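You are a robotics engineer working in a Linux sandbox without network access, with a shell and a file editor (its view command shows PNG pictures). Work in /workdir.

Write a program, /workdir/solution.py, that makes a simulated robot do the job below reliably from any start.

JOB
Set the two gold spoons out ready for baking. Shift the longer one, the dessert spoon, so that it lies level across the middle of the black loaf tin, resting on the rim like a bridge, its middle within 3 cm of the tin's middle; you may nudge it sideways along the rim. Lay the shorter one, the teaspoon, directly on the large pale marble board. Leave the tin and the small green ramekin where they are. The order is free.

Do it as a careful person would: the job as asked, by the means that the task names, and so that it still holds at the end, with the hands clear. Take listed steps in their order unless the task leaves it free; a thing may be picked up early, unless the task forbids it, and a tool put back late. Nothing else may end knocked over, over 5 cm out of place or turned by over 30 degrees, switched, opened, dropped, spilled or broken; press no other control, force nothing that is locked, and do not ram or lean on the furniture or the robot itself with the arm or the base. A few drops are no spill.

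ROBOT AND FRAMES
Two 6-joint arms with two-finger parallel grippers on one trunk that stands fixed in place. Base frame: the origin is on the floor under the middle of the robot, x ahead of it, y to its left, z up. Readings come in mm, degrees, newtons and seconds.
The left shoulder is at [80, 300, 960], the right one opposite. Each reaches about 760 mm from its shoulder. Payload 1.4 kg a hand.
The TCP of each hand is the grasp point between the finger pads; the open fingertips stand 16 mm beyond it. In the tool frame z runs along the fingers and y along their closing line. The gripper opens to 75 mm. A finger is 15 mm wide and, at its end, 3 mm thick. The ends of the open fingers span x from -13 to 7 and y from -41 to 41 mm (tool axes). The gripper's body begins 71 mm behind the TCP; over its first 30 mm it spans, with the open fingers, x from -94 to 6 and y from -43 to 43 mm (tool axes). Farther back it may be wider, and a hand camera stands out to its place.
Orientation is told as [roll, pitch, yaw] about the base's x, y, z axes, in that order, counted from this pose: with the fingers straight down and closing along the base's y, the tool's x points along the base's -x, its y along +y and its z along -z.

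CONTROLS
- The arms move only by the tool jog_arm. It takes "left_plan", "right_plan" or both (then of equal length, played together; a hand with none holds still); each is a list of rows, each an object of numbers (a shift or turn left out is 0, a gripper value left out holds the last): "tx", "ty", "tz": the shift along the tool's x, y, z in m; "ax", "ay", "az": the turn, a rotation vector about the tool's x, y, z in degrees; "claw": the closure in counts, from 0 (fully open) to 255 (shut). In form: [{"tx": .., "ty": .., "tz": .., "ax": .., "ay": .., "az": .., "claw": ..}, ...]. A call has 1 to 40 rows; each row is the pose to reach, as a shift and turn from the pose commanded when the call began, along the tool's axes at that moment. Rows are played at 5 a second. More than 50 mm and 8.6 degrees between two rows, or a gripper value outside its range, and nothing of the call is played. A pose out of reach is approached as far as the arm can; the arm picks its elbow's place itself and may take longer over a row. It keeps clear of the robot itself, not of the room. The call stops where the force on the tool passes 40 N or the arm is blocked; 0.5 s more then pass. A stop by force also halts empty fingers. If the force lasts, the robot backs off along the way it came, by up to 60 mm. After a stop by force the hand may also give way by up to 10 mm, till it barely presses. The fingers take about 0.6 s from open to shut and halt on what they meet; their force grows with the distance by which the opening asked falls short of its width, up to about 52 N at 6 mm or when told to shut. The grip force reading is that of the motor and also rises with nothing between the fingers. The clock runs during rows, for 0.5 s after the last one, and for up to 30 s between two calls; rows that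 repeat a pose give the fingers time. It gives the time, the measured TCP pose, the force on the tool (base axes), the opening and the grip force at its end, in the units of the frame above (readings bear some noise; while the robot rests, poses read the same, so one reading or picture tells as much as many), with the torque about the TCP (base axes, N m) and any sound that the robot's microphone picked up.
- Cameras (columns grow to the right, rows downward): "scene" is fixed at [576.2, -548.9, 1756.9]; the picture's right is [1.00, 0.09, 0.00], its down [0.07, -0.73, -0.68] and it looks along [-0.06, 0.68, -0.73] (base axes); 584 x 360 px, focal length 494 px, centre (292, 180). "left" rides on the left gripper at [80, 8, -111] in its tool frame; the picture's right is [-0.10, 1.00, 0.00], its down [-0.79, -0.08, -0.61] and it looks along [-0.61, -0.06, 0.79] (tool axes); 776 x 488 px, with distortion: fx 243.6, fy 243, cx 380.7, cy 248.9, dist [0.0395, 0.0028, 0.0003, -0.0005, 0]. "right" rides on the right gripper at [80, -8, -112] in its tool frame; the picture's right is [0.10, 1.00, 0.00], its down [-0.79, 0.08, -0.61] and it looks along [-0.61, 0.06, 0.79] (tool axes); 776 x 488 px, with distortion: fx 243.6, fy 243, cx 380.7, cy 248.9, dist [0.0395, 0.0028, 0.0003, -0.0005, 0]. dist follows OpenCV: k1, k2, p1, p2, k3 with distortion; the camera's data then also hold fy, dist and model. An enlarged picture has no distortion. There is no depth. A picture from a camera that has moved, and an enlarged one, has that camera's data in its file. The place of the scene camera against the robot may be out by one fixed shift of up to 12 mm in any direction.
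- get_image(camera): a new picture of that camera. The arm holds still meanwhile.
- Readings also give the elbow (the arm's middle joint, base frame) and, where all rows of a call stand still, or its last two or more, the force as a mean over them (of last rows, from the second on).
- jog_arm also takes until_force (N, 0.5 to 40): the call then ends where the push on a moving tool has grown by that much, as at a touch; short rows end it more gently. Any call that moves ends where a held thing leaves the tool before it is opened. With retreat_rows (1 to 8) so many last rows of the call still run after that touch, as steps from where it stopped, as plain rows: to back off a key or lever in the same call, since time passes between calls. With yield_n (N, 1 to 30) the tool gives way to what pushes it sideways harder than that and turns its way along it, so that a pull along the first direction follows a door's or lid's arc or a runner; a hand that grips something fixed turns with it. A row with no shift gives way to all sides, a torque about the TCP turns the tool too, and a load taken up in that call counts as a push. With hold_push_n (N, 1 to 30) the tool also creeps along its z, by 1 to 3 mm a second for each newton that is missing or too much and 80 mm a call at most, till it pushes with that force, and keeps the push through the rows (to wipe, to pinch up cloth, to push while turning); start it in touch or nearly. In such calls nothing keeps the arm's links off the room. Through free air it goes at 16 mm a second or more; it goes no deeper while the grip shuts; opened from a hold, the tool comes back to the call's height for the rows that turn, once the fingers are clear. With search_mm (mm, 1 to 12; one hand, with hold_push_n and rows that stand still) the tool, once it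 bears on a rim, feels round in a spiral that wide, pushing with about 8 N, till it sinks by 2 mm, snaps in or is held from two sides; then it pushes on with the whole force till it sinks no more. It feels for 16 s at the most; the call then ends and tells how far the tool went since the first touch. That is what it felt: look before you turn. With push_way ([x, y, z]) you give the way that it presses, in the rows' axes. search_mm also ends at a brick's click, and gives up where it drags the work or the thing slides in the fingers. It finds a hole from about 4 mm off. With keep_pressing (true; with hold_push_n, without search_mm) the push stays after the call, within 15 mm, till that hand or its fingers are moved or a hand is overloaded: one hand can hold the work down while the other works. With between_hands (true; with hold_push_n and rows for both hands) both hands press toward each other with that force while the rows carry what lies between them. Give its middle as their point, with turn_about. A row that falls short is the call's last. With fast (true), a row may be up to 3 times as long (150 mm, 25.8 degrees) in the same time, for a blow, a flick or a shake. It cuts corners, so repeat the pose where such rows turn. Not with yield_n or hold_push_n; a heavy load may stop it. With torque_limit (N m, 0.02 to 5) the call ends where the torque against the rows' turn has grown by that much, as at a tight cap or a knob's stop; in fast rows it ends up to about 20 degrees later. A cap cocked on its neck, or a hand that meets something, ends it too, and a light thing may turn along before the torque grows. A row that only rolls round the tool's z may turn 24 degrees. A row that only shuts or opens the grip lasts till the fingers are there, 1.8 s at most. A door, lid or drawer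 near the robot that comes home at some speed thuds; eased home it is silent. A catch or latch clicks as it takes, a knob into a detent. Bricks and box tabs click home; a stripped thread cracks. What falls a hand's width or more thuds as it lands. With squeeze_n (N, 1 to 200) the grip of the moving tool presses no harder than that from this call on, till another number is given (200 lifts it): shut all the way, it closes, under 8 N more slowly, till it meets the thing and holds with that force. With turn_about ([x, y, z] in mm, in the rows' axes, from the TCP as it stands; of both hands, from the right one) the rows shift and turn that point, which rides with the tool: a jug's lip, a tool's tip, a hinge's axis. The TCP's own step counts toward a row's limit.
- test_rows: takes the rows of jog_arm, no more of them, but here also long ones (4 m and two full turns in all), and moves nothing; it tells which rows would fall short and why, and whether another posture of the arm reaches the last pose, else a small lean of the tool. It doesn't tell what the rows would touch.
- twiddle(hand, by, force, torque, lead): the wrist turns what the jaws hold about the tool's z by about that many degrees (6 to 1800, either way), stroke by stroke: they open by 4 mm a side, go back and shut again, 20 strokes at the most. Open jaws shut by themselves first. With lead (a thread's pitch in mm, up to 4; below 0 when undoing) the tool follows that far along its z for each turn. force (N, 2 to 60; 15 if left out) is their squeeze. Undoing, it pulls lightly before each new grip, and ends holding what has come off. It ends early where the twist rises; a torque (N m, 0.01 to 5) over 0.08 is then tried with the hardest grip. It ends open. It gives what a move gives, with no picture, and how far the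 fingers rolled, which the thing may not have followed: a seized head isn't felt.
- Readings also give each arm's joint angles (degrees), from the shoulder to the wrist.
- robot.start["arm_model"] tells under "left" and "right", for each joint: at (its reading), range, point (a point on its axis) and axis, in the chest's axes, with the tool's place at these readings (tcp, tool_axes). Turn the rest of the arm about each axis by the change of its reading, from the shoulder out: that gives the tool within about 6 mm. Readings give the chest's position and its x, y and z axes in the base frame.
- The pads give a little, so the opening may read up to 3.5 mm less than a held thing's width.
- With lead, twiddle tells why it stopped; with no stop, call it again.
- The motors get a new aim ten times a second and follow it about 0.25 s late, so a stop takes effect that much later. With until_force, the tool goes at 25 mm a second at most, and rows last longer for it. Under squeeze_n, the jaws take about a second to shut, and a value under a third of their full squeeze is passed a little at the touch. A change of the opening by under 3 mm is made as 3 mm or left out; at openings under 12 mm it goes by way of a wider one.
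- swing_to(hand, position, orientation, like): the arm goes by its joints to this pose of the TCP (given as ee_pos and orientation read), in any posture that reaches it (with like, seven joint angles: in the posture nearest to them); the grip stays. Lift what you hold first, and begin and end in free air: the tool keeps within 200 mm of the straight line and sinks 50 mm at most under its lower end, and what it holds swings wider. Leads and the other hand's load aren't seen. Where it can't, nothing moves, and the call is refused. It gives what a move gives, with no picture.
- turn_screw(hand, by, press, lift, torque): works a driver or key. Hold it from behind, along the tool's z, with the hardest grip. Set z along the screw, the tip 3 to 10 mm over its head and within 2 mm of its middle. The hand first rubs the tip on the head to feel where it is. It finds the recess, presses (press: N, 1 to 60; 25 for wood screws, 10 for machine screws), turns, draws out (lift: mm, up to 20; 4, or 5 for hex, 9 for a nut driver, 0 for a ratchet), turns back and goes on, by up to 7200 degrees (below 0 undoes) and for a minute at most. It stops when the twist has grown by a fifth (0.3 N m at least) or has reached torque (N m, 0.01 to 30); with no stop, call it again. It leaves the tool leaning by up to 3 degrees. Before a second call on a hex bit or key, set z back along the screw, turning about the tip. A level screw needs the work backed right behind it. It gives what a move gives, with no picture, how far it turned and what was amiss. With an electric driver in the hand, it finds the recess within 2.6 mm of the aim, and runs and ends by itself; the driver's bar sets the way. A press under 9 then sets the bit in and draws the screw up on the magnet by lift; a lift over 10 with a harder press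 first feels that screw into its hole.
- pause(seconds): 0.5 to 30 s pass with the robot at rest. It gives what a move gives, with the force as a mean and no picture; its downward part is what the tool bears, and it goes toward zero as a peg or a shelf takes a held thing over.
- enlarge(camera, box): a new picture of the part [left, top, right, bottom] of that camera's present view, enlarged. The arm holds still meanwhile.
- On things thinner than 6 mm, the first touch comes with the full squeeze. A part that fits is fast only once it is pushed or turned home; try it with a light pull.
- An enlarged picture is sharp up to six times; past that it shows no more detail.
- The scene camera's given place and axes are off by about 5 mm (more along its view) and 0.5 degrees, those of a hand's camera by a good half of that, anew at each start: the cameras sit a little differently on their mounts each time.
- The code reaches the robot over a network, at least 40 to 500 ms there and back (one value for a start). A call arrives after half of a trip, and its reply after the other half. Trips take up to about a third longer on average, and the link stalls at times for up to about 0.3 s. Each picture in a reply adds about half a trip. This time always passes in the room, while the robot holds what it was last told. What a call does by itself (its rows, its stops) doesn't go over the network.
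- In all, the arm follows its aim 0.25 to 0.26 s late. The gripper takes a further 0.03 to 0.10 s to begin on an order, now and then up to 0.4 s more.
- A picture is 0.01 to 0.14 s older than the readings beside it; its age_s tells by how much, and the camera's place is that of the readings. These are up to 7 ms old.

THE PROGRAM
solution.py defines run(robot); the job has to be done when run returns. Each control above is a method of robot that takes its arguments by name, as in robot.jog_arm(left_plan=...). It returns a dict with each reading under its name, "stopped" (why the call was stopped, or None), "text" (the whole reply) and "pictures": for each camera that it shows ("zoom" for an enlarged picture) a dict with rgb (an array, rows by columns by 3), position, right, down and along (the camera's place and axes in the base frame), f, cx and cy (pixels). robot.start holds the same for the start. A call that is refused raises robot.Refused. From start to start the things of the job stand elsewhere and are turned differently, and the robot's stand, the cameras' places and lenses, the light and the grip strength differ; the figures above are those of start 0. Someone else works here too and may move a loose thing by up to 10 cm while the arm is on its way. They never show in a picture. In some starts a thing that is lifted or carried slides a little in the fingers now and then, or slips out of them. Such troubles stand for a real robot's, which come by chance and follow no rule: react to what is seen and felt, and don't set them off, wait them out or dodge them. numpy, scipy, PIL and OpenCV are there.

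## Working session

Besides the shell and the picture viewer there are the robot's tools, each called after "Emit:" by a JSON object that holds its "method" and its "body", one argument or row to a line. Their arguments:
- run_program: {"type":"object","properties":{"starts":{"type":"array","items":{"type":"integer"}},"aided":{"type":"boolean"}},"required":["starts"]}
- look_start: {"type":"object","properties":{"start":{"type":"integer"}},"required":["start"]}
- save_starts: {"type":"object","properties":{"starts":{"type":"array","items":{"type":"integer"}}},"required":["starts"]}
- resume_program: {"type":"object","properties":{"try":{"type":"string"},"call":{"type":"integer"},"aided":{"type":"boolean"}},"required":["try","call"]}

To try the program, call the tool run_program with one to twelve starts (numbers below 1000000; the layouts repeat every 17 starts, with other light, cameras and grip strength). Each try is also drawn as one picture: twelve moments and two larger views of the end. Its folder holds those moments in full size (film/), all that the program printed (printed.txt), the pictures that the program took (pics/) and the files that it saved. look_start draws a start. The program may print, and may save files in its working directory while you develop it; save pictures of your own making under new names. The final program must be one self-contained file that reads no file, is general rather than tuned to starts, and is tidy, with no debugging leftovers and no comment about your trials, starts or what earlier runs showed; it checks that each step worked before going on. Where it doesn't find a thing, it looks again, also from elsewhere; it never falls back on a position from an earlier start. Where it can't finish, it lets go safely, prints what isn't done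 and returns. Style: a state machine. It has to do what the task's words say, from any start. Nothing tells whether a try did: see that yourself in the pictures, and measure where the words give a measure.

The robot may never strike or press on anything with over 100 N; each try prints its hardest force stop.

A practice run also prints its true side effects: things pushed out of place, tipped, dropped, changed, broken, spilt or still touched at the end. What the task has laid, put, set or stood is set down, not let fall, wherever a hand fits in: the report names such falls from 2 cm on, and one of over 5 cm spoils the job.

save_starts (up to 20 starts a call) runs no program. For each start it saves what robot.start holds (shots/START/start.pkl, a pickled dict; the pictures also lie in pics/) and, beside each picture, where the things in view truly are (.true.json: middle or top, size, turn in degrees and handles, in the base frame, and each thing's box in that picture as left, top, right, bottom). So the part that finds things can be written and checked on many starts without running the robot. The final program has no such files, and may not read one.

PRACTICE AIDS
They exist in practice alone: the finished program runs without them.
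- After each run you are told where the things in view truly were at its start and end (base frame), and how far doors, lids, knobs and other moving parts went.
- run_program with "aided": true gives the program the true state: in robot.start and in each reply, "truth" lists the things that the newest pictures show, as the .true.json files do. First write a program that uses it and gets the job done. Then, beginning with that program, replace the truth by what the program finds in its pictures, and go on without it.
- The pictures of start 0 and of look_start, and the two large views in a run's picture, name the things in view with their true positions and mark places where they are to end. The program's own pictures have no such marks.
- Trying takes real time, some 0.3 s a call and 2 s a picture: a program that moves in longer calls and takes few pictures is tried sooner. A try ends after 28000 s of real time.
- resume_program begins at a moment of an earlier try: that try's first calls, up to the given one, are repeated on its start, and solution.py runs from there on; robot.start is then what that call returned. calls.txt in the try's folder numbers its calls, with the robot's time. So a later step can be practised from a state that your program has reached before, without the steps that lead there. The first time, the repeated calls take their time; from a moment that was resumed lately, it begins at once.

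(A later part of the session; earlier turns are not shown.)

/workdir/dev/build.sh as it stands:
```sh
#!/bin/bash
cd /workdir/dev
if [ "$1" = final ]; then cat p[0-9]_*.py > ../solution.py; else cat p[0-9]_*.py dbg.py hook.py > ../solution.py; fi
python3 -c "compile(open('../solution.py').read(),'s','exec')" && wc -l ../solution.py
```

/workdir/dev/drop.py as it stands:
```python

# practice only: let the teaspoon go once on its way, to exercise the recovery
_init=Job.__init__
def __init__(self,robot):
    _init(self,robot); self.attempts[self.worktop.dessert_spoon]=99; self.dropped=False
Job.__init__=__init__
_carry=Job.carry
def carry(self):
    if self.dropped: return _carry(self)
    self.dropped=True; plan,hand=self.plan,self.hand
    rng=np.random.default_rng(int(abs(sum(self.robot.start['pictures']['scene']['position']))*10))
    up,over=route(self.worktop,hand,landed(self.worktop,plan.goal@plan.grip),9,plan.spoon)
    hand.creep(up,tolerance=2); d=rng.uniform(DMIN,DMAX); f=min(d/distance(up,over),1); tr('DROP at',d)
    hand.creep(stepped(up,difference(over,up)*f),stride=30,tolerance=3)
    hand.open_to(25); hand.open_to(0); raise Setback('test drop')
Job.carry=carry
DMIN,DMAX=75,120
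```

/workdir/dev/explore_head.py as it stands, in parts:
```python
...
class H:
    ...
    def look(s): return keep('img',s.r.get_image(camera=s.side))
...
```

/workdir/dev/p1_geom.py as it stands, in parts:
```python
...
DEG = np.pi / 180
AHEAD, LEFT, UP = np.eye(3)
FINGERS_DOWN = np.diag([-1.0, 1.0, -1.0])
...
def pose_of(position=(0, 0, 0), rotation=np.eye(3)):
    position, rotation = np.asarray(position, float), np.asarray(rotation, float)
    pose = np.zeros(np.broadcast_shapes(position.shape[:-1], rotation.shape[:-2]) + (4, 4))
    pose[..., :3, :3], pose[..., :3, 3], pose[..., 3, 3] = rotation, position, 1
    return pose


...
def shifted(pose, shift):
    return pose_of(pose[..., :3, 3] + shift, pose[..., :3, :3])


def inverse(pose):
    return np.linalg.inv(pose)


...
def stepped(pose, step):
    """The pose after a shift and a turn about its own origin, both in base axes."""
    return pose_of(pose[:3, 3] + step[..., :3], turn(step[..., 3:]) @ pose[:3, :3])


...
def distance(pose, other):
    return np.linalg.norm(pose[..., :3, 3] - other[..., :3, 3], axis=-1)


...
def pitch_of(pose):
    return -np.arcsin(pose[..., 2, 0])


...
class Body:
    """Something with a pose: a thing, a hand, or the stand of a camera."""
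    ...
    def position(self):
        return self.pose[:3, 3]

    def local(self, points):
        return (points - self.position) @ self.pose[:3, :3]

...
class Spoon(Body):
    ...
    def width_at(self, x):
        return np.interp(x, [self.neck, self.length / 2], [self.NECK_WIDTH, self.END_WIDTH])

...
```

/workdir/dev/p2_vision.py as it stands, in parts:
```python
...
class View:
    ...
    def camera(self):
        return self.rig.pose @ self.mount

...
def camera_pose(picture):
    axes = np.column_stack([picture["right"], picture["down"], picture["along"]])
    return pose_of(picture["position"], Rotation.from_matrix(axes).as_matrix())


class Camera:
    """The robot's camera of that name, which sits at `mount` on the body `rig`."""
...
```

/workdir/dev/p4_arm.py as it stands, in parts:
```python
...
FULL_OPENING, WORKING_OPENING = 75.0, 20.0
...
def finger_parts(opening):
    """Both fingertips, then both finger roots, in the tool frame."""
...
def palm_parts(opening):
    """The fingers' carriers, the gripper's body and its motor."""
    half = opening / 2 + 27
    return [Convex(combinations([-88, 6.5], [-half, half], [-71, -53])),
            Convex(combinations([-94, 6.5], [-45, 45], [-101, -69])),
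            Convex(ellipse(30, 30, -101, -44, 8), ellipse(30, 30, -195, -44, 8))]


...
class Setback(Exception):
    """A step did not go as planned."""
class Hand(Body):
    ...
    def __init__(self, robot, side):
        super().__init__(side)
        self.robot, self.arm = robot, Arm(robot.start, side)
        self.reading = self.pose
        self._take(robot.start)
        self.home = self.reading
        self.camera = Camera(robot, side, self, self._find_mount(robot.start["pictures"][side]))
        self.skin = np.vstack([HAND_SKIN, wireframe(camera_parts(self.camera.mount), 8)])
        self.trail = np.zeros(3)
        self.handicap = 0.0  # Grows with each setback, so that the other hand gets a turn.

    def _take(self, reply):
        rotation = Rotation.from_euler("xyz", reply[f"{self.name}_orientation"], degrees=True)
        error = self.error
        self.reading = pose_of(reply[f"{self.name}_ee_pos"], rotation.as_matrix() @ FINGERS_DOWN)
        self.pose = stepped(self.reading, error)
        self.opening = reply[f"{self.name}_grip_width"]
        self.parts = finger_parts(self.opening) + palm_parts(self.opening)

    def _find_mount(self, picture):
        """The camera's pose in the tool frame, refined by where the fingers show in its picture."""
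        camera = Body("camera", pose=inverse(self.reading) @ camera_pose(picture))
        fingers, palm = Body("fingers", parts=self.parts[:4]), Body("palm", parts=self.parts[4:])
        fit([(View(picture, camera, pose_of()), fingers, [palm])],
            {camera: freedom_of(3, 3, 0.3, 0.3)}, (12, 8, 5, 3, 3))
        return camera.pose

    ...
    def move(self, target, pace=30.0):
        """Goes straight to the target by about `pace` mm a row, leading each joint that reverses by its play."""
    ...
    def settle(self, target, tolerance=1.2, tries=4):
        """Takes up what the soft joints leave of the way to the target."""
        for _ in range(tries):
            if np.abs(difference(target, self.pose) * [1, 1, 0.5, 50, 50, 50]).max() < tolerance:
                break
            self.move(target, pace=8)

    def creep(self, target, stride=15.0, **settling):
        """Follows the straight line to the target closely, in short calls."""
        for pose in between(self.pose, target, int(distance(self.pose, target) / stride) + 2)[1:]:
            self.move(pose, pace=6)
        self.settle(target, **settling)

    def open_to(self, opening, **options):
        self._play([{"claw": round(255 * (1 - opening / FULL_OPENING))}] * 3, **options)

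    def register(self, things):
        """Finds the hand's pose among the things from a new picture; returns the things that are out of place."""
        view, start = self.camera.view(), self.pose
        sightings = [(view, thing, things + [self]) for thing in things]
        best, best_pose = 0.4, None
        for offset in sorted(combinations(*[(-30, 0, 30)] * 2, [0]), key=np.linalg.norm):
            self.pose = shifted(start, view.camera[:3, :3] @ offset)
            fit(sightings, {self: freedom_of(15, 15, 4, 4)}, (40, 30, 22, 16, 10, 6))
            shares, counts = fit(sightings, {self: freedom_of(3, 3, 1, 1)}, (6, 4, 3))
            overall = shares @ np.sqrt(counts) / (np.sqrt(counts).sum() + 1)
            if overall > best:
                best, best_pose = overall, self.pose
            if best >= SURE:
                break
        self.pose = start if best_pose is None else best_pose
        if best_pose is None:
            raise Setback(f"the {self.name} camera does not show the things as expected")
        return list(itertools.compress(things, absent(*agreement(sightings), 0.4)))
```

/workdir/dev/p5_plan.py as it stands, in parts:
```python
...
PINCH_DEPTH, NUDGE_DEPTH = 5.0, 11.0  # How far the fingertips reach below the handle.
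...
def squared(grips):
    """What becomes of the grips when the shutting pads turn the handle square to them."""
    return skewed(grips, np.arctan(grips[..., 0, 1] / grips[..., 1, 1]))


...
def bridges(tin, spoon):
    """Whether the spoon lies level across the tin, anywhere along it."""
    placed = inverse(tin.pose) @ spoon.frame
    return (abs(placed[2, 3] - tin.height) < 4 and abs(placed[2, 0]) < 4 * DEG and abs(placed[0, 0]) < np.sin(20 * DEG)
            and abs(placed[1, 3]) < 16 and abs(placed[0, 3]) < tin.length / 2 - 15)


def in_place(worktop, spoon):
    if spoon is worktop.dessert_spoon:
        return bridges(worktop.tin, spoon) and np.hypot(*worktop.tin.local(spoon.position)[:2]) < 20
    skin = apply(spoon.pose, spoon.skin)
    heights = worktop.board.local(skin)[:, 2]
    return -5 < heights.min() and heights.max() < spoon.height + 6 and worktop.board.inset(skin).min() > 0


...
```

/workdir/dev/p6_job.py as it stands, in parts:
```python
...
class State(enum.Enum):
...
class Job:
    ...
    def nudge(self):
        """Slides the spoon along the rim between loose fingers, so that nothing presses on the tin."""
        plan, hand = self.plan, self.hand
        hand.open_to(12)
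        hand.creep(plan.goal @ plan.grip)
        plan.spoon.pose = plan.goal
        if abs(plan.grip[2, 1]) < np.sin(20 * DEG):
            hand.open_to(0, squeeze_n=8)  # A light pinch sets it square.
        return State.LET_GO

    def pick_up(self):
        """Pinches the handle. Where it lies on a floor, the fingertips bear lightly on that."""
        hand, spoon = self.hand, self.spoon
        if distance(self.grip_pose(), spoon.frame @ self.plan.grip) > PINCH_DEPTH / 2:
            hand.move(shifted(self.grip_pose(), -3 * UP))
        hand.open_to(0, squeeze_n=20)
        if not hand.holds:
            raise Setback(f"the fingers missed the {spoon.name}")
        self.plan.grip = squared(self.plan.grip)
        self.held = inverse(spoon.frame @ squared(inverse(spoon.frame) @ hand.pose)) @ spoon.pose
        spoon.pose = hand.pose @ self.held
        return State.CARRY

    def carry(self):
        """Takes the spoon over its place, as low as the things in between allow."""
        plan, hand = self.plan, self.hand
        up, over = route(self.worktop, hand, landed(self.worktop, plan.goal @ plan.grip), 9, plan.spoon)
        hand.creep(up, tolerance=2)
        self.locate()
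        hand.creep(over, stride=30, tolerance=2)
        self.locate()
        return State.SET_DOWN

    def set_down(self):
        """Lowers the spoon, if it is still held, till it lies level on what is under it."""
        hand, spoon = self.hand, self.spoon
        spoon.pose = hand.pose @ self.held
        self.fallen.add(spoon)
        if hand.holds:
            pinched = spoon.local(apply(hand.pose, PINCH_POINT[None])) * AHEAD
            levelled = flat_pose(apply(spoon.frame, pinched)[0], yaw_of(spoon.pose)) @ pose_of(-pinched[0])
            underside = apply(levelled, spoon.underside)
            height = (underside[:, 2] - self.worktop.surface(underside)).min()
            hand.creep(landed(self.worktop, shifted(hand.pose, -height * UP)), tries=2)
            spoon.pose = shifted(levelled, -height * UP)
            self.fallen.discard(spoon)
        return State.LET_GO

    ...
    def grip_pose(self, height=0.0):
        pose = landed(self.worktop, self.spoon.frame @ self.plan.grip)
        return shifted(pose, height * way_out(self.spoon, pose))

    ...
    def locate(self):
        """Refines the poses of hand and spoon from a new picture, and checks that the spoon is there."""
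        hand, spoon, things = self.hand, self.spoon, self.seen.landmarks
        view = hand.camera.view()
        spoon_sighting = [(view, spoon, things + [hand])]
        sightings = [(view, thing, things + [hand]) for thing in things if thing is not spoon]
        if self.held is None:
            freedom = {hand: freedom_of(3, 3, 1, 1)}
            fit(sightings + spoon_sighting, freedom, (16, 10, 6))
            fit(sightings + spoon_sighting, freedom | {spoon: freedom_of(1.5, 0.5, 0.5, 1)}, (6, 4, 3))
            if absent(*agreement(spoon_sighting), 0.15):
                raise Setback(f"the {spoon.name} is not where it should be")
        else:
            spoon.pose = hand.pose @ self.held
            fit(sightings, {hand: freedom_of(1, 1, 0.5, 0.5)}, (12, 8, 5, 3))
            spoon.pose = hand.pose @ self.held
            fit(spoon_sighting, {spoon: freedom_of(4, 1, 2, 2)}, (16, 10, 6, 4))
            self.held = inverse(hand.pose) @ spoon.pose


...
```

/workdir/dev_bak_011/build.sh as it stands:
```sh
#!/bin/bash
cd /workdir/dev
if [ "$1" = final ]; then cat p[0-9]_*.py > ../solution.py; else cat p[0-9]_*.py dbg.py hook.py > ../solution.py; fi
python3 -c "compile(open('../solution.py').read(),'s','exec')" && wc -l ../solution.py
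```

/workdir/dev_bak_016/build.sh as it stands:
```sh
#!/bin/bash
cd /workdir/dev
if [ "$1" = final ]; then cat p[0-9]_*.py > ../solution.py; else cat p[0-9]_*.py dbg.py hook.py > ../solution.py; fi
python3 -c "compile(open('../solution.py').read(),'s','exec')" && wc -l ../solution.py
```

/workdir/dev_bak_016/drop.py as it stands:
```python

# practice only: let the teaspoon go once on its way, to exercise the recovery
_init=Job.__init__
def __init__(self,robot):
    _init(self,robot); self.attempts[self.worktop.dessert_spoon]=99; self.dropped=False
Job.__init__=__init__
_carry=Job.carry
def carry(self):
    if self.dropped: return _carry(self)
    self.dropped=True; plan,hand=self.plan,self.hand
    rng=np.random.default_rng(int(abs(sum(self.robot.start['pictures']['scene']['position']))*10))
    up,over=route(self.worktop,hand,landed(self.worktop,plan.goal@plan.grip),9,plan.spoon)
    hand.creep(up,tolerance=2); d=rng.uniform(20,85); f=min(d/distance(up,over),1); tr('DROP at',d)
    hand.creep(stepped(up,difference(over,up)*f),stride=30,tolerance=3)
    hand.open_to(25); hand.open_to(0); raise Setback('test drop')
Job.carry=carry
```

```bash
cd /workdir/dev; python3 - <<'EOF'
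def sub(f,old,new):
    s=open(f).read(); assert old in s,(f,old); open(f,'w').write(s.replace(old,new))
s=open('p6_job.py').read()
a=s.index('    def pick_up(self):'); b=s.index('    def carry(self):')
s=s[:a]+'''    def pick_up(self):
        """Pinches the handle, and does so again if the fingers missed it or crept up as they shut."""
        hand, spoon = self.hand, self.spoon
        for _ in range(3):
            grip = self.grip_pose()
            if distance(grip, spoon.frame @ self.plan.grip) > PINCH_DEPTH / 2:
                hand.move(shifted(grip, -3 * UP))  # The handle lies on a floor: bear lightly on that.
            hand.open_to(0, squeeze_n=20)
            if hand.holds and hand.position[2] < grip[2, 3] + 3.5:
                self.plan.grip = squared(self.plan.grip)
                self.held = inverse(spoon.frame @ squared(inverse(spoon.frame) @ hand.pose)) @ spoon.pose
                spoon.pose = hand.pose @ self.held
                return State.CARRY
            hand.open_to(WORKING_OPENING)
            self.locate()
            hand.settle(self.grip_pose(), tries=2)
        raise Setback(f"the fingers get no hold of the {spoon.name}")

'''+s[b:]
open('p6_job.py','w').write(s)
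sub('p6_job.py','''        if hand.holds:
            pinched =''','''        if hand.holds:
            if abs(pitch_of(spoon.pose)) > 8 * DEG:
                hand.open_to(0, squeeze_n=3)  # So that it can swing level between the pads.
            pinched =''')
sub('p6_job.py','np.sin(20 * DEG):\n            hand.open_to(0, squeeze_n=8)','np.sin(40 * DEG):\n            hand.open_to(0, squeeze_n=8)')
sub('p6_job.py','view = hand.camera.view()','view = hand.look()')
sub('p5_plan.py','''abs(placed[0, 0]) < np.sin(20 * DEG)''','''abs(placed[0, 0]) < np.sin(32 * DEG)''')
sub('p5_plan.py','''        return bridges(worktop.tin, spoon) and np.hypot(*worktop.tin.local(spoon.position)[:2]) < 20
''','''        placed = inverse(worktop.tin.pose) @ spoon.pose
        return bridges(worktop.tin, spoon) and np.hypot(*placed[:2, 3]) < 20 and abs(placed[0, 0]) < np.sin(10 * DEG)
''')
sub('p4_arm.py','''        self.camera = Camera(robot, side, self, self._find_mount(robot.start["pictures"][side]))
''','''        self.stated_mount = inverse(self.reading) @ camera_pose(robot.start["pictures"][side])
        self.camera = Camera(robot, side, self, self._find_mount(robot.start["pictures"][side]))
''')
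sub('p4_arm.py','''        error = self.error
        self.reading = pose_of(reply[f"{self.name}_ee_pos"], rotation.as_matrix() @ FINGERS_DOWN)
        self.pose = stepped(self.reading, error)
        self.opening = reply[f"{self.name}_grip_width"]
        self.parts = finger_parts(self.opening) + palm_parts(self.opening)
''','''        self._read(pose_of(reply[f"{self.name}_ee_pos"], rotation.as_matrix() @ FINGERS_DOWN))
        self.opening = reply[f"{self.name}_grip_width"]
        self.parts = finger_parts(self.opening) + palm_parts(self.opening)

    def _read(self, reading):
        self.reading, self.pose = reading, stepped(reading, self.error)
''')
sub('p4_arm.py','camera = Body("camera", pose=inverse(self.reading) @ camera_pose(picture))','camera = Body("camera", pose=self.stated_mount)')
sub('p4_arm.py','''    def register(self, things):''','''    def look(self):
        """A new picture. Its data also tell where the arm has come to rest."""
        view = self.camera.view()
        self._read(view.stated_pose @ inverse(self.stated_mount))
        return view

    def register(self, things):''')
sub('p4_arm.py','view, start = self.camera.view(), self.pose','view, start = self.look(), self.pose')
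EOF
./build.sh; python3 replay.py 015_start28:1 2>&1 | cut -c1-160 | tail -3; grep -A14 "STATE nudge" ../runs/018_start11[0-3]/trace.txt | grep -B1 "STATE let_go" | head -12 | cut -c1-140
```

```text
1559 ../solution.py
    confirm True 2s 0.66+0.00 0.72+0.00 0.56+0.57 0.46+0.51 0.48+0.51 0.60+0.22 0.29+0.27 0.33+0.33 0.43+0.20 0.45+0.33 0.47+0.26 0.50+0.26 0.44+0.30 0.47+0.27 
    teaspoon [657.7 267.9 952.9] yaw 3.4 pitch 27.1 roll -171 False
    plan cost 24.1 tilt 74 roll -7 along 16 goal [669.5 320.3 917.6] 3 27
```

Emit:
{"method": "run_program", "body": {
  "starts": [114,131,148,107,118]
}}

```text
start 114: the program ran to its end; ended at 182 s after 128 calls; force stops 0; side effects: none; picture: runs/019_start114/film.png
truly, at the start (base frame, mm): dessert spoon middle [694.0, 57.0, 999.0], turned 135.0 degrees; loaf tin middle [634.0, 117.0, 961.0], turned 135.0 degrees; teaspoon middle [500.0, 266.0, 972.0], turned 135.0 degrees; marble pastry board middle [641.0, 237.0, 918.0], turned 48.0 degrees; ramekin middle [500.0, 266.0, 947.0], turned 45.0 degrees; dishwasher start button middle [720.0, 1.0, 871.0], slid to -0.0 (shut 0.0, open 2.0)
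truly, at the end (base frame, mm): dessert spoon middle [634.0, 116.0, 999.0], turned 135.0 degrees; loaf tin middle [634.0, 117.0, 961.0], turned 135.0 degrees; teaspoon middle [562.0, 368.0, 929.0], turned 122.0 degrees; marble pastry board middle [641.0, 237.0, 918.0], turned 48.0 degrees; ramekin middle [500.0, 266.0, 947.0], turned 45.0 degrees; dishwasher start button middle [720.0, 1.0, 871.0], slid to -0.0 (shut 0.0, open 2.0)
truly, parts that move: dishwasher start button slides from 0 (shut) to 2 (open) mm: -0 at the start, -0 to -0 on the way, -0 at the end; radio tuning knob turns from 0 (shut) to 240 (open) degrees: 0 at the start, 0 to 0 on the way, 0 at the end; radio volume knob turns from 0 (shut) to 210 (open) degrees: 0 at the start, 0 to 0 on the way, 0 at the end
Done: the dessert spoon lies across the middle of the tin.
Done: the teaspoon lies on the board.

start 131: the program ran to its end; ended at 199 s after 122 calls; force stops 0; side effects: none; picture: runs/019_start131/film.png
truly, at the start (base frame, mm): dessert spoon middle [694.0, 57.0, 999.0], turned 135.0 degrees; loaf tin middle [634.0, 117.0, 961.0], turned 135.0 degrees; teaspoon middle [500.0, 266.0, 972.0], turned 135.0 degrees; marble pastry board middle [641.0, 237.0, 918.0], turned 48.0 degrees; ramekin middle [500.0, 266.0, 947.0], turned 45.0 degrees; dishwasher start button middle [720.0, 1.0, 871.0], slid to -0.0 (shut 0.0, open 2.0)
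truly, at the end (base frame, mm): dessert spoon middle [638.0, 117.0, 999.0], turned 135.0 degrees; loaf tin middle [634.0, 117.0, 961.0], turned 135.0 degrees; teaspoon middle [628.0, 309.0, 929.0], turned 121.0 degrees; marble pastry board middle [641.0, 237.0, 918.0], turned 48.0 degrees; ramekin middle [500.0, 266.0, 947.0], turned 45.0 degrees; dishwasher start button middle [720.0, 1.0, 871.0], slid to -0.0 (shut 0.0, open 2.0)
truly, parts that move: dishwasher start button slides from 0 (shut) to 2 (open) mm: -0 at the start, -0 to -0 on the way, -0 at the end; radio tuning knob turns from 0 (shut) to 240 (open) degrees: 0 at the start, 0 to 0 on the way, 0 at the end; radio volume knob turns from 0 (shut) to 210 (open) degrees: 0 at the start, 0 to 0 on the way, 0 at the end
Done: the dessert spoon lies across the middle of the tin.
Done: the teaspoon lies on the board.

start 148: the program ran to its end; ended at 178 s after 120 calls; force stops 0; side effects: none; picture: runs/019_start148/film.png
truly, at the start (base frame, mm): dessert spoon middle [694.0, 57.0, 999.0], turned 135.0 degrees; loaf tin middle [634.0, 117.0, 961.0], turned 135.0 degrees; teaspoon middle [500.0, 266.0, 972.0], turned 135.0 degrees; marble pastry board middle [641.0, 237.0, 918.0], turned 48.0 degrees; ramekin middle [500.0, 266.0, 947.0], turned 45.0 degrees; dishwasher start button middle [720.0, 1.0, 871.0], slid to -0.0 (shut 0.0, open 2.0)
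truly, at the end (base frame, mm): dessert spoon middle [635.0, 115.0, 999.0], turned 135.0 degrees; loaf tin middle [634.0, 117.0, 961.0], turned 135.0 degrees; teaspoon middle [563.0, 364.0, 929.0], turned 121.0 degrees; marble pastry board middle [641.0, 237.0, 918.0], turned 48.0 degrees; ramekin middle [500.0, 266.0, 947.0], turned 45.0 degrees; dishwasher start button middle [720.0, 1.0, 871.0], slid to -0.0 (shut 0.0, open 2.0)
truly, parts that move: dishwasher start button slides from 0 (shut) to 2 (open) mm: -0 at the start, -0 to -0 on the way, -0 at the end; radio tuning knob turns from 0 (shut) to 240 (open) degrees: 0 at the start, 0 to 0 on the way, 0 at the end; radio volume knob turns from 0 (shut) to 210 (open) degrees: 0 at the start, 0 to 0 on the way, 0 at the end
Done: the dessert spoon lies across the middle of the tin.
Done: the teaspoon lies on the board.

start 107: the program ran to its end; ended at 120 s after 85 calls; force stops 0; side effects: none; picture: runs/019_start107/film.png
truly, at the start (base frame, mm): dessert spoon middle [556.0, -26.0, 999.0], turned 89.0 degrees; loaf tin middle [557.0, 59.0, 961.0], turned 89.0 degrees; teaspoon middle [572.0, 259.0, 972.0], turned 89.0 degrees; marble pastry board middle [649.0, 137.0, 918.0], turned 2.0 degrees; ramekin middle [572.0, 259.0, 947.0], turned -1.0 degrees
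truly, at the end (base frame, mm): dessert spoon middle [556.0, 57.0, 999.0], turned 89.0 degrees; loaf tin middle [557.0, 59.0, 961.0], turned 89.0 degrees; teaspoon middle [697.0, 285.0, 929.0], turned 76.0 degrees; marble pastry board middle [649.0, 137.0, 918.0], turned 2.0 degrees; ramekin middle [572.0, 259.0, 947.0], turned -1.0 degrees
truly, parts that move: radio volume knob turns from 0 (shut) to 210 (open) degrees: 0 at the start, 0 to 0 on the way, 0 at the end; radio tuning knob turns from 0 (shut) to 240 (open) degrees: 0 at the start, 0 to 0 on the way, 0 at the end
Done: the dessert spoon lies across the middle of the tin.
Done: the teaspoon lies on the board.

start 118: the program ran to its end; ended at 156 s after 82 calls; force stops 0; side effects: none; picture: runs/019_start118/film.png
truly, at the start (base frame, mm): dessert spoon middle [495.0, 12.0, 999.0], turned -43.0 degrees; loaf tin middle [558.0, -45.0, 961.0], turned -43.0 degrees; teaspoon middle [698.0, -188.0, 972.0], turned -43.0 degrees; marble pastry board middle [556.0, -165.0, 918.0], turned -130.0 degrees; ramekin middle [698.0, -188.0, 947.0], turned -132.0 degrees; dishwasher door middle [505.0, -294.0, 524.0], turned to 0.0 degrees (shut 0.0, open 88.0)
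truly, at the end (base frame, mm): dessert spoon middle [556.0, -42.0, 999.0], turned -42.0 degrees; loaf tin middle [558.0, -45.0, 961.0], turned -43.0 degrees; teaspoon middle [582.0, -245.0, 929.0], turned -42.0 degrees; marble pastry board middle [556.0, -165.0, 918.0], turned -130.0 degrees; dishwasher door middle [505.0, -294.0, 524.0], turned to 0.0 degrees (shut 0.0, open 88.0); ramekin middle [698.0, -188.0, 947.0], turned -132.0 degrees
truly, parts that move: dishwasher door turns from 0 (shut) to 88 (open) degrees: 0 at the start, 0 to 0 on the way, 0 at the end; radio volume knob turns from 0 (shut) to 210 (open) degrees: 0 at the start, 0 to 0 on the way, 0 at the end; radio tuning knob turns from 0 (shut) to 240 (open) degrees: 0 at the start, 0 to 0 on the way, 0 at the end
Done: the dessert spoon lies across the middle of the tin.
Done: the teaspoon lies on the board.
```

```bash
cd /workdir/dev; for r in 114 131 148; do echo == $r; grep -e "FOUND dessert" -e "plan dessert" -e SETBACK ../runs/019_start$r/trace.txt | cut -c1-120; done; for r in 107 118; do sed -n '/STATE pick_up/,/STATE let_go/p' ../runs/019_start$r/trace.txt | grep -v miss | cut -c1-130; done
```

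```text
== 114
  FOUND dessert spoon [696.1  40.8 991.5] yaw 44.9 pitch 0.0 roll 0
  plan dessert spoon left cost 21.0 tilt 29 roll -54 along 2 goal [636.5 103.6 991.5] 45 0 margin -16
  plan dessert spoon left cost 18.7 tilt 29 roll -48 along -4 goal [636.5 103.6 991.5] 45 0 margin -16
  FOUND dessert spoon [633.4 101.  991.4] yaw 57.2 pitch -0.0 roll 0
  plan dessert spoon left cost 9.5 tilt 38 roll -36 along -4 goal [636.5 103.5 991.4] 45 0 margin -16
  plan dessert spoon left cost 9.0 tilt 29 roll -36 along -10 goal [636.5 103.5 991.4] 45 0 margin -16
  FOUND dessert spoon [636.3 100.7 991.4] yaw 44.8 pitch 0.0 roll 0
  FOUND dessert spoon [636.3 100.6 991.4] yaw 44.8 pitch 0.0 roll 0
== 131
  FOUND dessert spoon [ 699.1   51.2 1000.3] yaw 44.4 pitch -0.0 roll -0
  plan dessert spoon left cost 23.1 tilt 26 roll -54 along -4 goal [ 642.5  113.2 1000.3] 44 0 margin -20
  plan dessert spoon left cost 20.5 tilt 23 roll -54 along -4 goal [ 642.5  113.2 1000.3] 44 0 margin -20
  FOUND dessert spoon [ 635.6  113.3 1000.3] yaw 70.0 pitch -0.0 roll -0
  plan dessert spoon left cost 12.6 tilt 23 roll -42 along -4 goal [ 642.5  113.2 1000.3] 44 0 margin -20
  plan dessert spoon left cost 11.2 tilt 23 roll -36 along -10 goal [ 642.5  113.2 1000.3] 44 0 margin -20
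  FOUND dessert spoon [ 643.2  112.1 1000.3] yaw 44.4 pitch -0.0 roll -0
  FOUND dessert spoon [ 643.2  112.1 1000.3] yaw 44.4 pitch -0.0 roll -0
== 148
  FOUND dessert spoon [703.4  50.5 999.5] yaw 44.5 pitch -0.0 roll 0
  plan dessert spoon left cost 23.7 tilt 29 roll -54 along 2 goal [645.4 111.3 999.5] 45 0 margin -19
  plan dessert spoon left cost 20.5 tilt 23 roll -54 along -4 goal [645.4 111.3 999.5] 45 0 margin -19
  FOUND dessert spoon [641.  109.2 999.4] yaw 56.4 pitch -0.0 roll -0
  plan dessert spoon left cost 11.2 tilt 32 roll -36 along -10 goal [645.4 111.3 999.4] 45 0 margin -21
  plan dessert spoon left cost 9.0 tilt 29 roll -36 along -10 goal [645.4 111.3 999.4] 45 0 margin -21
  FOUND dessert spoon [644.7 108.4 999.4] yaw 44.4 pitch -0.0 roll -0
  FOUND dessert spoon [644.7 108.4 999.4] yaw 44.4 pitch -0.0 roll -0
STATE pick_up call 57
   jog 82.3 l 3 pos [571.7 253.1 974.5] w 6.7 F [-1.9  0.3  0.2]   
STATE carry call 58
   jog 83.5 l 2 pos [570.7 253.5 981.8] w 6.7 F [ 1.  -0.1 -3.5]   
   jog 84.5 l 2 pos [572.3 253.7 987.7] w 6.7 F [ 5.4  0.1 -0.9]   
 LOOK 10 err [10.2 -7.8 -9.4] [ 2.6  1.  -0.2] grip off [-1.9  1.3  0.9] [-0.3 -0.7 -0.1] 1.00/77 0.92/116 0.92/13 0.75/40 teaspoo
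   jog 86.5 l 5 pos [597.1 257.5 987.8] w 6.7 F [-5.7 -0.4 -1.8]   
   jog 88.1 l 5 pos [621.4 264.9 987.1] w 6.7 F [-6.  -0.4 -1.2]   
   jog 89.7 l 4 pos [643.3 271.8 988.7] w 6.7 F [ 2.5 -0.8  1.8]   
   jog 91.3 l 5 pos [668.3 277.5 987.5] w 6.7 F [-8.8 -0.5 -4.1]   
   jog 92.9 l 5 pos [692.4 282.4 986. ] w 6.7 F [-15.6  -1.7  -4.7]   
 LOOK 11 err [10.7 -7.1 -9.6] [ 2.8  0.8 -0.6] grip off [-2.3  1.7  1. ] [ 0.3 -0.9 -0.3] 0.41/22 0.80/122 0.00/1 0.68/40 teaspoon
STATE set_down call 67
   jog 94.5 l 3 pos [693.  282.9 969.5] w 6.7 F [10.5  0.6  2.1]   
   jog 95.6 l 2 pos [693.6 283.6 961. ] w 6.7 F [4.5 0.2 0.4]   
   jog 96.6 l 2 pos [694.7 283.6 950.4] w 6.7 F [ 7.2 -0.4  0.5]   
   jog 97.8 l 3 pos [694.2 283.2 938.6] w 6.7 F [10.6  0.9  1.4]   
STATE let_go call 71
STATE pick_up call 54
   jog 105.6 r 3 pos [ 704.3 -180.6  995.5] w 7.7 F [1.8 0.1 0.6]   
STATE carry call 55
   jog 107.2 r 2 pos [ 705.6 -181.2 1009.4] w 7.7 F [-12.7  -0.2  -3.4]   
   jog 108.7 r 2 pos [ 703.9 -180.8 1015.3] w 7.7 F [-16.   -0.8  -5.1]   
 LOOK 10 err [18.1  9.9  6.2] [-1.6  2.6  0.5] grip off [ 1.3  0.1 -0.9] [-0.2 -0.   0.4] 0.85/65 0.96/140 0.73/11 0.79/24 teaspoo
   jog 111.8 r 5 pos [ 680.7 -192.6 1009.3] w 7.6 F [7.8 1.2 0.2]   
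   jog 113.9 r 5 pos [ 659.  -207.3 1012.7] w 7.6 F [7.6 0.6 1.7]   
   jog 115.9 r 5 pos [ 635.8 -218.8 1011.1] w 7.6 F [10.9  0.2  1.4]   
   jog 118.0 r 5 pos [ 611.3 -230.9 1008.5] w 7.6 F [ 6.6 -0.1  1.3]   
   jog 120.1 r 5 pos [ 590.5 -243.  1006.9] w 7.6 F [ 8.3 -1.3  1. ]   
 LOOK 11 err [17.8 10.2  6.9] [-1.3  2.3  1. ] grip off [ 1.7  0.  -0.7] [-0.4 -0.2  0.4] 0.87/85 0.86/51 1.00/10 0.71/24 teaspoon
STATE set_down call 64
   jog 122.5 r 2 pos [ 590.8 -242.2  999. ] w 7.6 F [ 1.5 -0.2  2.4]   
   jog 124.1 r 3 pos [ 590.2 -243.9  983.7] w 7.6 F [-1.   0.7  1.5]   
   jog 125.5 r 2 pos [ 589.  -243.4  972.4] w 7.6 F [2.8 0.3 2.1]   
   jog 126.9 r 2 pos [ 589.7 -242.9  961.9] w 7.6 F [-0.3 -0.6  2.7]   
STATE let_go call 68
```

```bash
cd /workdir/dev; for r in ../runs/018_start1{08,09,10,11,12,13} ../runs/019_start1{14,31}; do grep -B1 "STATE let_go" $r/trace.txt | grep -o " w [0-9.]*" | tr '\n' ' '; echo; done; python3 - <<'EOF'
def sub(f,old,new):
    s=open(f).read(); assert old in s,(f,old); open(f,'w').write(s.replace(old,new))
sub('p6_job.py','''        plan, hand = self.plan, self.hand
        hand.open_to(12)
        hand.creep(plan.goal @ plan.grip)
        plan.spoon.pose = plan.goal
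        if abs(plan.grip[2, 1]) < np.sin(40 * DEG):
''','''        plan, hand, spoon = self.plan, self.hand, self.spoon
        closing = np.abs(plan.grip[:3, 1])
        hand.open_to(closing @ [0, spoon.width_at(0), spoon.THICKNESS] + 2)
        hand.creep(plan.goal @ plan.grip)
        spoon.pose = plan.goal
        if closing[2] < np.sin(40 * DEG):
''')
EOF
./build.sh
```

```text
 w 6.9 
 w 7.1 
 w 6.7 
 w 7.3 
 w 7.0 
 w 7.6 
 w 7.0 
 w 7.4 
1560 ../solution.py
```

Emit:
{"method": "run_program", "body": {
  "starts": [131,165,130,122]
}}

```text
start 131: the program ran to its end; ended at 132 s after 86 calls; force stops 0; side effects: none; picture: runs/020_start131/film.png
truly, at the start (base frame, mm): dessert spoon middle [694.0, 57.0, 999.0], turned 135.0 degrees; loaf tin middle [634.0, 117.0, 961.0], turned 135.0 degrees; teaspoon middle [500.0, 266.0, 972.0], turned 135.0 degrees; marble pastry board middle [641.0, 237.0, 918.0], turned 48.0 degrees; ramekin middle [500.0, 266.0, 947.0], turned 45.0 degrees; dishwasher start button middle [720.0, 1.0, 871.0], slid to -0.0 (shut 0.0, open 2.0)
truly, at the end (base frame, mm): dessert spoon middle [636.0, 119.0, 999.0], turned 141.0 degrees; loaf tin middle [634.0, 117.0, 961.0], turned 135.0 degrees; teaspoon middle [625.0, 312.0, 929.0], turned 122.0 degrees; marble pastry board middle [641.0, 237.0, 918.0], turned 48.0 degrees; ramekin middle [500.0, 266.0, 947.0], turned 45.0 degrees; dishwasher start button middle [720.0, 1.0, 871.0], slid to -0.0 (shut 0.0, open 2.0)
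truly, parts that move: dishwasher start button slides from 0 (shut) to 2 (open) mm: -0 at the start, -0 to -0 on the way, -0 at the end; radio tuning knob turns from 0 (shut) to 240 (open) degrees: 0 at the start, 0 to 0 on the way, 0 at the end; radio volume knob turns from 0 (shut) to 210 (open) degrees: 0 at the start, 0 to 0 on the way, 0 at the end
Done: the dessert spoon lies across the middle of the tin.
Done: the teaspoon lies on the board.

start 165: the program ran to its end; ended at 178 s after 130 calls; force stops 0; side effects: none; picture: runs/020_start165/film.png
truly, at the start (base frame, mm): dessert spoon middle [694.0, 57.0, 999.0], turned 135.0 degrees; loaf tin middle [634.0, 117.0, 961.0], turned 135.0 degrees; teaspoon middle [500.0, 266.0, 972.0], turned 135.0 degrees; marble pastry board middle [641.0, 237.0, 918.0], turned 48.0 degrees; ramekin middle [500.0, 266.0, 947.0], turned 45.0 degrees; dishwasher start button middle [720.0, 1.0, 871.0], slid to -0.0 (shut 0.0, open 2.0)
truly, at the end (base frame, mm): dessert spoon middle [633.0, 119.0, 999.0], turned 137.0 degrees; loaf tin middle [634.0, 117.0, 961.0], turned 135.0 degrees; teaspoon middle [566.0, 368.0, 929.0], turned 122.0 degrees; marble pastry board middle [641.0, 237.0, 918.0], turned 48.0 degrees; ramekin middle [500.0, 266.0, 947.0], turned 45.0 degrees; dishwasher start button middle [720.0, 1.0, 871.0], slid to -0.0 (shut 0.0, open 2.0)
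truly, parts that move: dishwasher start button slides from 0 (shut) to 2 (open) mm: -0 at the start, -0 to -0 on the way, -0 at the end; radio tuning knob turns from 0 (shut) to 240 (open) degrees: 0 at the start, 0 to 0 on the way, 0 at the end; radio volume knob turns from 0 (shut) to 210 (open) degrees: 0 at the start, 0 to 0 on the way, 0 at the end
Done: the dessert spoon lies across the middle of the tin.
Done: the teaspoon lies on the board.

start 130: the program ran to its end; ended at 118 s after 86 calls; force stops 0; side effects: none; picture: runs/020_start130/film.png
truly, at the start (base frame, mm): dessert spoon middle [607.0, -39.0, 999.0], turned 94.0 degrees; loaf tin middle [600.0, 45.0, 961.0], turned 94.0 degrees; teaspoon middle [595.0, 246.0, 972.0], turned 94.0 degrees; marble pastry board middle [684.0, 132.0, 918.0], turned 7.0 degrees; ramekin middle [595.0, 246.0, 947.0], turned 4.0 degrees
truly, at the end (base frame, mm): dessert spoon middle [600.0, 44.0, 999.0], turned 95.0 degrees; loaf tin middle [600.0, 45.0, 961.0], turned 94.0 degrees; teaspoon middle [698.0, 295.0, 929.0], turned 95.0 degrees; marble pastry board middle [684.0, 132.0, 918.0], turned 7.0 degrees; ramekin middle [595.0, 246.0, 947.0], turned 4.0 degrees
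truly, parts that move: radio tuning knob turns from 0 (shut) to 240 (open) degrees: 0 at the start, 0 to 0 on the way, 0 at the end; radio volume knob turns from 0 (shut) to 210 (open) degrees: 0 at the start, 0 to 0 on the way, 0 at the end
Done: the dessert spoon lies across the middle of the tin.
Done: the teaspoon lies on the board.

start 122: the program ran to its end; ended at 113 s after 88 calls; force stops 0; side effects: none; picture: runs/020_start122/film.png
truly, at the start (base frame, mm): dessert spoon middle [578.0, -72.0, 999.0], turned -60.0 degrees; loaf tin middle [621.0, -145.0, 961.0], turned -60.0 degrees; teaspoon middle [713.0, -323.0, 972.0], turned -60.0 degrees; marble pastry board middle [583.0, -260.0, 918.0], turned -147.0 degrees; dishwasher door middle [505.0, -365.0, 524.0], turned to 0.0 degrees (shut 0.0, open 88.0); ramekin middle [713.0, -323.0, 947.0], turned -150.0 degrees
truly, at the end (base frame, mm): dessert spoon middle [623.0, -146.0, 999.0], turned -60.0 degrees; loaf tin middle [621.0, -145.0, 961.0], turned -60.0 degrees; teaspoon middle [590.0, -357.0, 929.0], turned -46.0 degrees; marble pastry board middle [583.0, -260.0, 918.0], turned -147.0 degrees; dishwasher door middle [505.0, -365.0, 524.0], turned to 0.0 degrees (shut 0.0, open 88.0); ramekin middle [713.0, -323.0, 947.0], turned -150.0 degrees
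truly, parts that move: dishwasher door turns from 0 (shut) to 88 (open) degrees: 0 at the start, 0 to 0 on the way, 0 at the end; radio volume knob turns from 0 (shut) to 210 (open) degrees: 0 at the start, 0 to 0 on the way, 0 at the end; radio tuning knob turns from 0 (shut) to 240 (open) degrees: 0 at the start, 0 to 0 on the way, 0 at the end
Done: the dessert spoon lies across the middle of the tin.
Done: the teaspoon lies on the board.
```

```bash
cd /workdir/dev; for r in 131 165 130 122; do echo == $r; grep -e "FOUND dessert" -e "plan dessert" -e SETBACK ../runs/020_start$r/trace.txt | cut -c1-100;  sed -n '/STATE nudge/,/STATE let_go/p' ../runs/020_start$r/trace.txt | grep -o " w [0-9.]*" | uniq | tr '\n' ' '; echo; done; sed -i 's/^DMIN,DMAX=.*/DMIN,DMAX=25,110/' drop.py; cat drop.py >> ../solution.py
```

```text
== 131
  FOUND dessert spoon [ 699.1   51.2 1000.3] yaw 44.4 pitch -0.0 roll -0
  plan dessert spoon left cost 23.1 tilt 26 roll -54 along -4 goal [ 642.5  113.2 1000.3] 44 0 margi
  plan dessert spoon left cost 20.5 tilt 23 roll -54 along -4 goal [ 642.5  113.2 1000.3] 44 0 margi
  FOUND dessert spoon [ 641.5  113.9 1000.4] yaw 50.1 pitch -0.0 roll -0
  FOUND dessert spoon [ 641.5  113.9 1000.4] yaw 50.1 pitch -0.0 roll -0
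 w 8.3  w 8.5 
== 165
  FOUND dessert spoon [698.7  46.1 984.6] yaw 44.4 pitch 0.0 roll -0
  plan dessert spoon left cost 20.9 tilt 26 roll -54 along -4 goal [641.4 108.1 984.6] 45 0 margin -
  plan dessert spoon left cost 20.5 tilt 23 roll -54 along -4 goal [641.4 108.1 984.6] 45 0 margin -
  FOUND dessert spoon [696.4  49.8 984.7] yaw 45.4 pitch -0.0 roll -0
  plan dessert spoon left cost 20.5 tilt 23 roll -54 along -4 goal [641.5 108.  984.7] 45 0 margin -
  plan dessert spoon left cost 20.5 tilt 23 roll -54 along -4 goal [641.5 108.  984.7] 45 0 margin -
  FOUND dessert spoon [639.6 107.8 985.4] yaw 47.0 pitch -0.0 roll -0
  FOUND dessert spoon [639.3 108.  985. ] yaw 46.9 pitch 0.0 roll -0
 w 10.1  w 10.0  w 10.1  w 9.0 
== 130
  FOUND dessert spoon [ 602.1  -28.3 1000. ] yaw 4.1 pitch -0.0 roll -0
  plan dessert spoon left cost 4.9 tilt 56 roll -18 along 2 goal [ 598.6   55.5 1000. ] 4 0 margin -
  plan dessert spoon left cost 7.0 tilt 59 roll -18 along 1 goal [ 598.6   55.5 1000. ] 4 0 margin -
  FOUND dessert spoon [594.8  55.5 999.8] yaw 4.7 pitch -0.0 roll -0
  FOUND dessert spoon [ 594.9   55.3 1000. ] yaw 4.7 pitch -0.0 roll -0
 w 10.4  w 8.1 
== 122
  FOUND dessert spoon [ 567.9  -74.1 1000.6] yaw -149.8 pitch -0.0 roll 0
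  plan dessert spoon right cost 0.9 tilt -47 roll 0 along -11 goal [ 610.  -150.2 1000.6] -150 0 mar
  plan dessert spoon right cost 0.9 tilt -47 roll 0 along -11 goal [ 610.  -150.2 1000.6] -150 0 mar
  FOUND dessert spoon [ 613.3 -148.4 1000.7] yaw -150.2 pitch -0.0 roll 0
  FOUND dessert spoon [ 613.3 -148.4 1000.7] yaw -150.2 pitch -0.0 roll 0
 w 9.6  w 7.2 
```

Emit:
{"method": "run_program", "body": {
  "starts": [34,39,41,42,44,47,50]
}}

```text
start 34: the program ran to its end; ended at 139 s after 89 calls; force stops 0; side effects: none; picture: runs/021_start34/film.png
truly, at the start (base frame, mm): dessert spoon middle [579.0, -22.0, 999.0], turned 89.0 degrees; loaf tin middle [580.0, 63.0, 961.0], turned 89.0 degrees; teaspoon middle [595.0, 263.0, 972.0], turned 89.0 degrees; marble pastry board middle [672.0, 141.0, 918.0], turned 2.0 degrees; ramekin middle [595.0, 263.0, 947.0], turned -1.0 degrees
truly, at the end (base frame, mm): dessert spoon middle [579.0, -22.0, 999.0], turned 89.0 degrees; loaf tin middle [580.0, 63.0, 961.0], turned 89.0 degrees; teaspoon middle [670.0, 320.0, 929.0], turned 85.0 degrees; marble pastry board middle [672.0, 141.0, 918.0], turned 2.0 degrees; ramekin middle [595.0, 263.0, 947.0], turned -1.0 degrees
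truly, parts that move: radio volume knob turns from 0 (shut) to 210 (open) degrees: 0 at the start, 0 to 0 on the way, 0 at the end; radio tuning knob turns from 0 (shut) to 240 (open) degrees: 0 at the start, 0 to 0 on the way, 0 at the end
CARRY: test drop
Not done: the dessert spoon has not been laid across the middle of the tin.
Done: the teaspoon lies on the board.

start 39: the program ran to its end; ended at 115 s after 84 calls; force stops 0; side effects: none; picture: runs/021_start39/film.png
truly, at the start (base frame, mm): dessert spoon middle [556.0, -26.0, 999.0], turned 89.0 degrees; loaf tin middle [557.0, 59.0, 961.0], turned 89.0 degrees; teaspoon middle [572.0, 259.0, 972.0], turned 89.0 degrees; marble pastry board middle [649.0, 137.0, 918.0], turned 2.0 degrees; ramekin middle [572.0, 259.0, 947.0], turned -1.0 degrees
truly, at the end (base frame, mm): dessert spoon middle [556.0, -26.0, 999.0], turned 89.0 degrees; loaf tin middle [557.0, 59.0, 961.0], turned 89.0 degrees; teaspoon middle [695.0, 284.0, 929.0], turned -102.0 degrees; marble pastry board middle [649.0, 137.0, 918.0], turned 2.0 degrees; ramekin middle [572.0, 259.0, 947.0], turned -1.0 degrees
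truly, parts that move: radio volume knob turns from 0 (shut) to 210 (open) degrees: 0 at the start, 0 to 0 on the way, 0 at the end; radio tuning knob turns from 0 (shut) to 240 (open) degrees: 0 at the start, 0 to 0 on the way, 0 at the end
CARRY: test drop
Not done: the dessert spoon has not been laid across the middle of the tin.
Done: the teaspoon lies on the board.

start 41: the program ran to its end; ended at 175 s after 103 calls; force stops 0; side effects: none; picture: runs/021_start41/film.png
truly, at the start (base frame, mm): dessert spoon middle [618.0, -190.0, 999.0], turned 104.0 degrees; loaf tin middle [597.0, -107.0, 961.0], turned 104.0 degrees; teaspoon middle [559.0, 89.0, 972.0], turned 104.0 degrees; marble pastry board middle [665.0, -8.0, 918.0], turned 17.0 degrees; ramekin middle [559.0, 89.0, 947.0], turned 14.0 degrees
truly, at the end (base frame, mm): dessert spoon middle [618.0, -190.0, 999.0], turned 104.0 degrees; loaf tin middle [597.0, -107.0, 961.0], turned 104.0 degrees; teaspoon middle [686.0, 124.0, 929.0], turned 78.0 degrees; marble pastry board middle [665.0, -8.0, 918.0], turned 17.0 degrees; ramekin middle [555.0, 93.0, 947.0], turned 11.0 degrees
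truly, parts that move: radio volume knob turns from 0 (shut) to 210 (open) degrees: 0 at the start, 0 to 0 on the way, 0 at the end; radio tuning knob turns from 0 (shut) to 240 (open) degrees: 0 at the start, 0 to 0 on the way, 0 at the end
CARRY: test drop
Not done: the dessert spoon has not been laid across the middle of the tin.
Done: the teaspoon lies on the board.

start 42: the program ran to its end; ended at 175 s after 95 calls; force stops 0; side effects: none; picture: runs/021_start42/film.png
truly, at the start (base frame, mm): dessert spoon middle [528.0, -200.0, 999.0], turned 82.0 degrees; loaf tin middle [539.0, -116.0, 961.0], turned 82.0 degrees; teaspoon middle [576.0, 81.0, 972.0], turned 82.0 degrees; marble pastry board middle [639.0, -49.0, 918.0], turned -5.0 degrees; ramekin middle [576.0, 81.0, 947.0], turned -8.0 degrees
truly, at the end (base frame, mm): dessert spoon middle [528.0, -200.0, 999.0], turned 82.0 degrees; loaf tin middle [539.0, -116.0, 961.0], turned 82.0 degrees; teaspoon middle [695.0, 121.0, 929.0], turned 69.0 degrees; marble pastry board middle [639.0, -49.0, 918.0], turned -5.0 degrees; ramekin middle [576.0, 81.0, 947.0], turned -8.0 degrees
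truly, parts that move: radio volume knob turns from 0 (shut) to 210 (open) degrees: 0 at the start, 0 to 0 on the way, 0 at the end; radio tuning knob turns from 0 (shut) to 240 (open) degrees: 0 at the start, 0 to 0 on the way, 0 at the end
CARRY: test drop
Not done: the dessert spoon has not been laid across the middle of the tin.
Done: the teaspoon lies on the board.

start 44: the program ran to its end; ended at 123 s after 79 calls; force stops 0; side effects: none; picture: runs/021_start44/film.png
truly, at the start (base frame, mm): dessert spoon middle [528.0, -10.0, 999.0], turned 76.0 degrees; loaf tin middle [548.0, 73.0, 961.0], turned 76.0 degrees; teaspoon middle [605.0, 265.0, 972.0], turned 77.0 degrees; marble pastry board middle [654.0, 130.0, 918.0], turned -10.0 degrees; ramekin middle [604.0, 265.0, 947.0], turned -14.0 degrees; dishwasher door middle [549.0, 85.0, 524.0], turned to 0.0 degrees (shut 0.0, open 88.0)
truly, at the end (base frame, mm): dessert spoon middle [528.0, -10.0, 999.0], turned 76.0 degrees; loaf tin middle [548.0, 73.0, 961.0], turned 76.0 degrees; teaspoon middle [606.0, 325.0, 929.0], turned 88.0 degrees; marble pastry board middle [654.0, 130.0, 918.0], turned -11.0 degrees; ramekin middle [604.0, 266.0, 947.0], turned -13.0 degrees; dishwasher door middle [549.0, 85.0, 524.0], turned to 0.0 degrees (shut 0.0, open 88.0)
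truly, parts that move: dishwasher door turns from 0 (shut) to 88 (open) degrees: 0 at the start, 0 to 0 on the way, 0 at the end; radio volume knob turns from 0 (shut) to 210 (open) degrees: 0 at the start, 0 to 0 on the way, 0 at the end; radio tuning knob turns from 0 (shut) to 240 (open) degrees: 0 at the start, 0 to 0 on the way, 0 at the end
CARRY: the left arm stopped in row 5 (left hand): the held thing left the tool; the commanded pose is now the measured one
Not done: the dessert spoon has not been laid across the middle of the tin.
Done: the teaspoon lies on the board.

start 47: the program ran to its end; ended at 138 s after 78 calls; force stops 0; side effects: none; picture: runs/021_start47/film.png
truly, at the start (base frame, mm): dessert spoon middle [528.0, -49.0, 999.0], turned 80.0 degrees; loaf tin middle [542.0, 35.0, 961.0], turned 80.0 degrees; teaspoon middle [586.0, 231.0, 972.0], turned 80.0 degrees; marble pastry board middle [644.0, 99.0, 918.0], turned -7.0 degrees; ramekin middle [585.0, 231.0, 947.0], turned -10.0 degrees
truly, at the end (base frame, mm): dessert spoon middle [528.0, -49.0, 999.0], turned 80.0 degrees; loaf tin middle [542.0, 35.0, 961.0], turned 80.0 degrees; teaspoon middle [695.0, 267.0, 929.0], turned 80.0 degrees; marble pastry board middle [644.0, 99.0, 918.0], turned -7.0 degrees; ramekin middle [585.0, 231.0, 947.0], turned -10.0 degrees
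truly, parts that move: radio volume knob turns from 0 (shut) to 210 (open) degrees: 0 at the start, 0 to 0 on the way, 0 at the end; radio tuning knob turns from 0 (shut) to 240 (open) degrees: 0 at the start, 0 to 0 on the way, 0 at the end
CARRY: test drop
Not done: the dessert spoon has not been laid across the middle of the tin.
Done: the teaspoon lies on the board.

start 50: the program ran to its end; ended at 147 s after 103 calls; force stops 0; side effects: none; picture: runs/021_start50/film.png
truly, at the start (base frame, mm): dessert spoon middle [495.0, 12.0, 999.0], turned -43.0 degrees; loaf tin middle [558.0, -45.0, 961.0], turned -43.0 degrees; teaspoon middle [698.0, -188.0, 972.0], turned -43.0 degrees; marble pastry board middle [556.0, -165.0, 918.0], turned -130.0 degrees; ramekin middle [698.0, -188.0, 947.0], turned -132.0 degrees; dishwasher door middle [505.0, -294.0, 524.0], turned to 0.0 degrees (shut 0.0, open 88.0)
truly, at the end (base frame, mm): dessert spoon middle [495.0, 12.0, 999.0], turned -43.0 degrees; loaf tin middle [558.0, -45.0, 961.0], turned -42.0 degrees; teaspoon middle [591.0, -254.0, 929.0], turned -23.0 degrees; marble pastry board middle [556.0, -165.0, 918.0], turned -129.0 degrees; dishwasher door middle [505.0, -294.0, 524.0], turned to 0.0 degrees (shut 0.0, open 88.0); ramekin middle [698.0, -188.0, 947.0], turned -133.0 degrees
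truly, parts that move: dishwasher door turns from 0 (shut) to 88 (open) degrees: 0 at the start, 0 to 0 on the way, 0 at the end; radio tuning knob turns from 0 (shut) to 240 (open) degrees: 0 at the start, 0 to 0 on the way, 0 at the end; radio volume knob turns from 0 (shut) to 210 (open) degrees: 0 at the start, 0 to 0 on the way, 0 at the end
CARRY: test drop
SET_DOWN: the right arm stopped in row 3 (right hand): the held thing left the tool; the commanded pose is now the measured one
Not done: the dessert spoon has not been laid across the middle of the tin.
Done: the teaspoon lies on the board.
```

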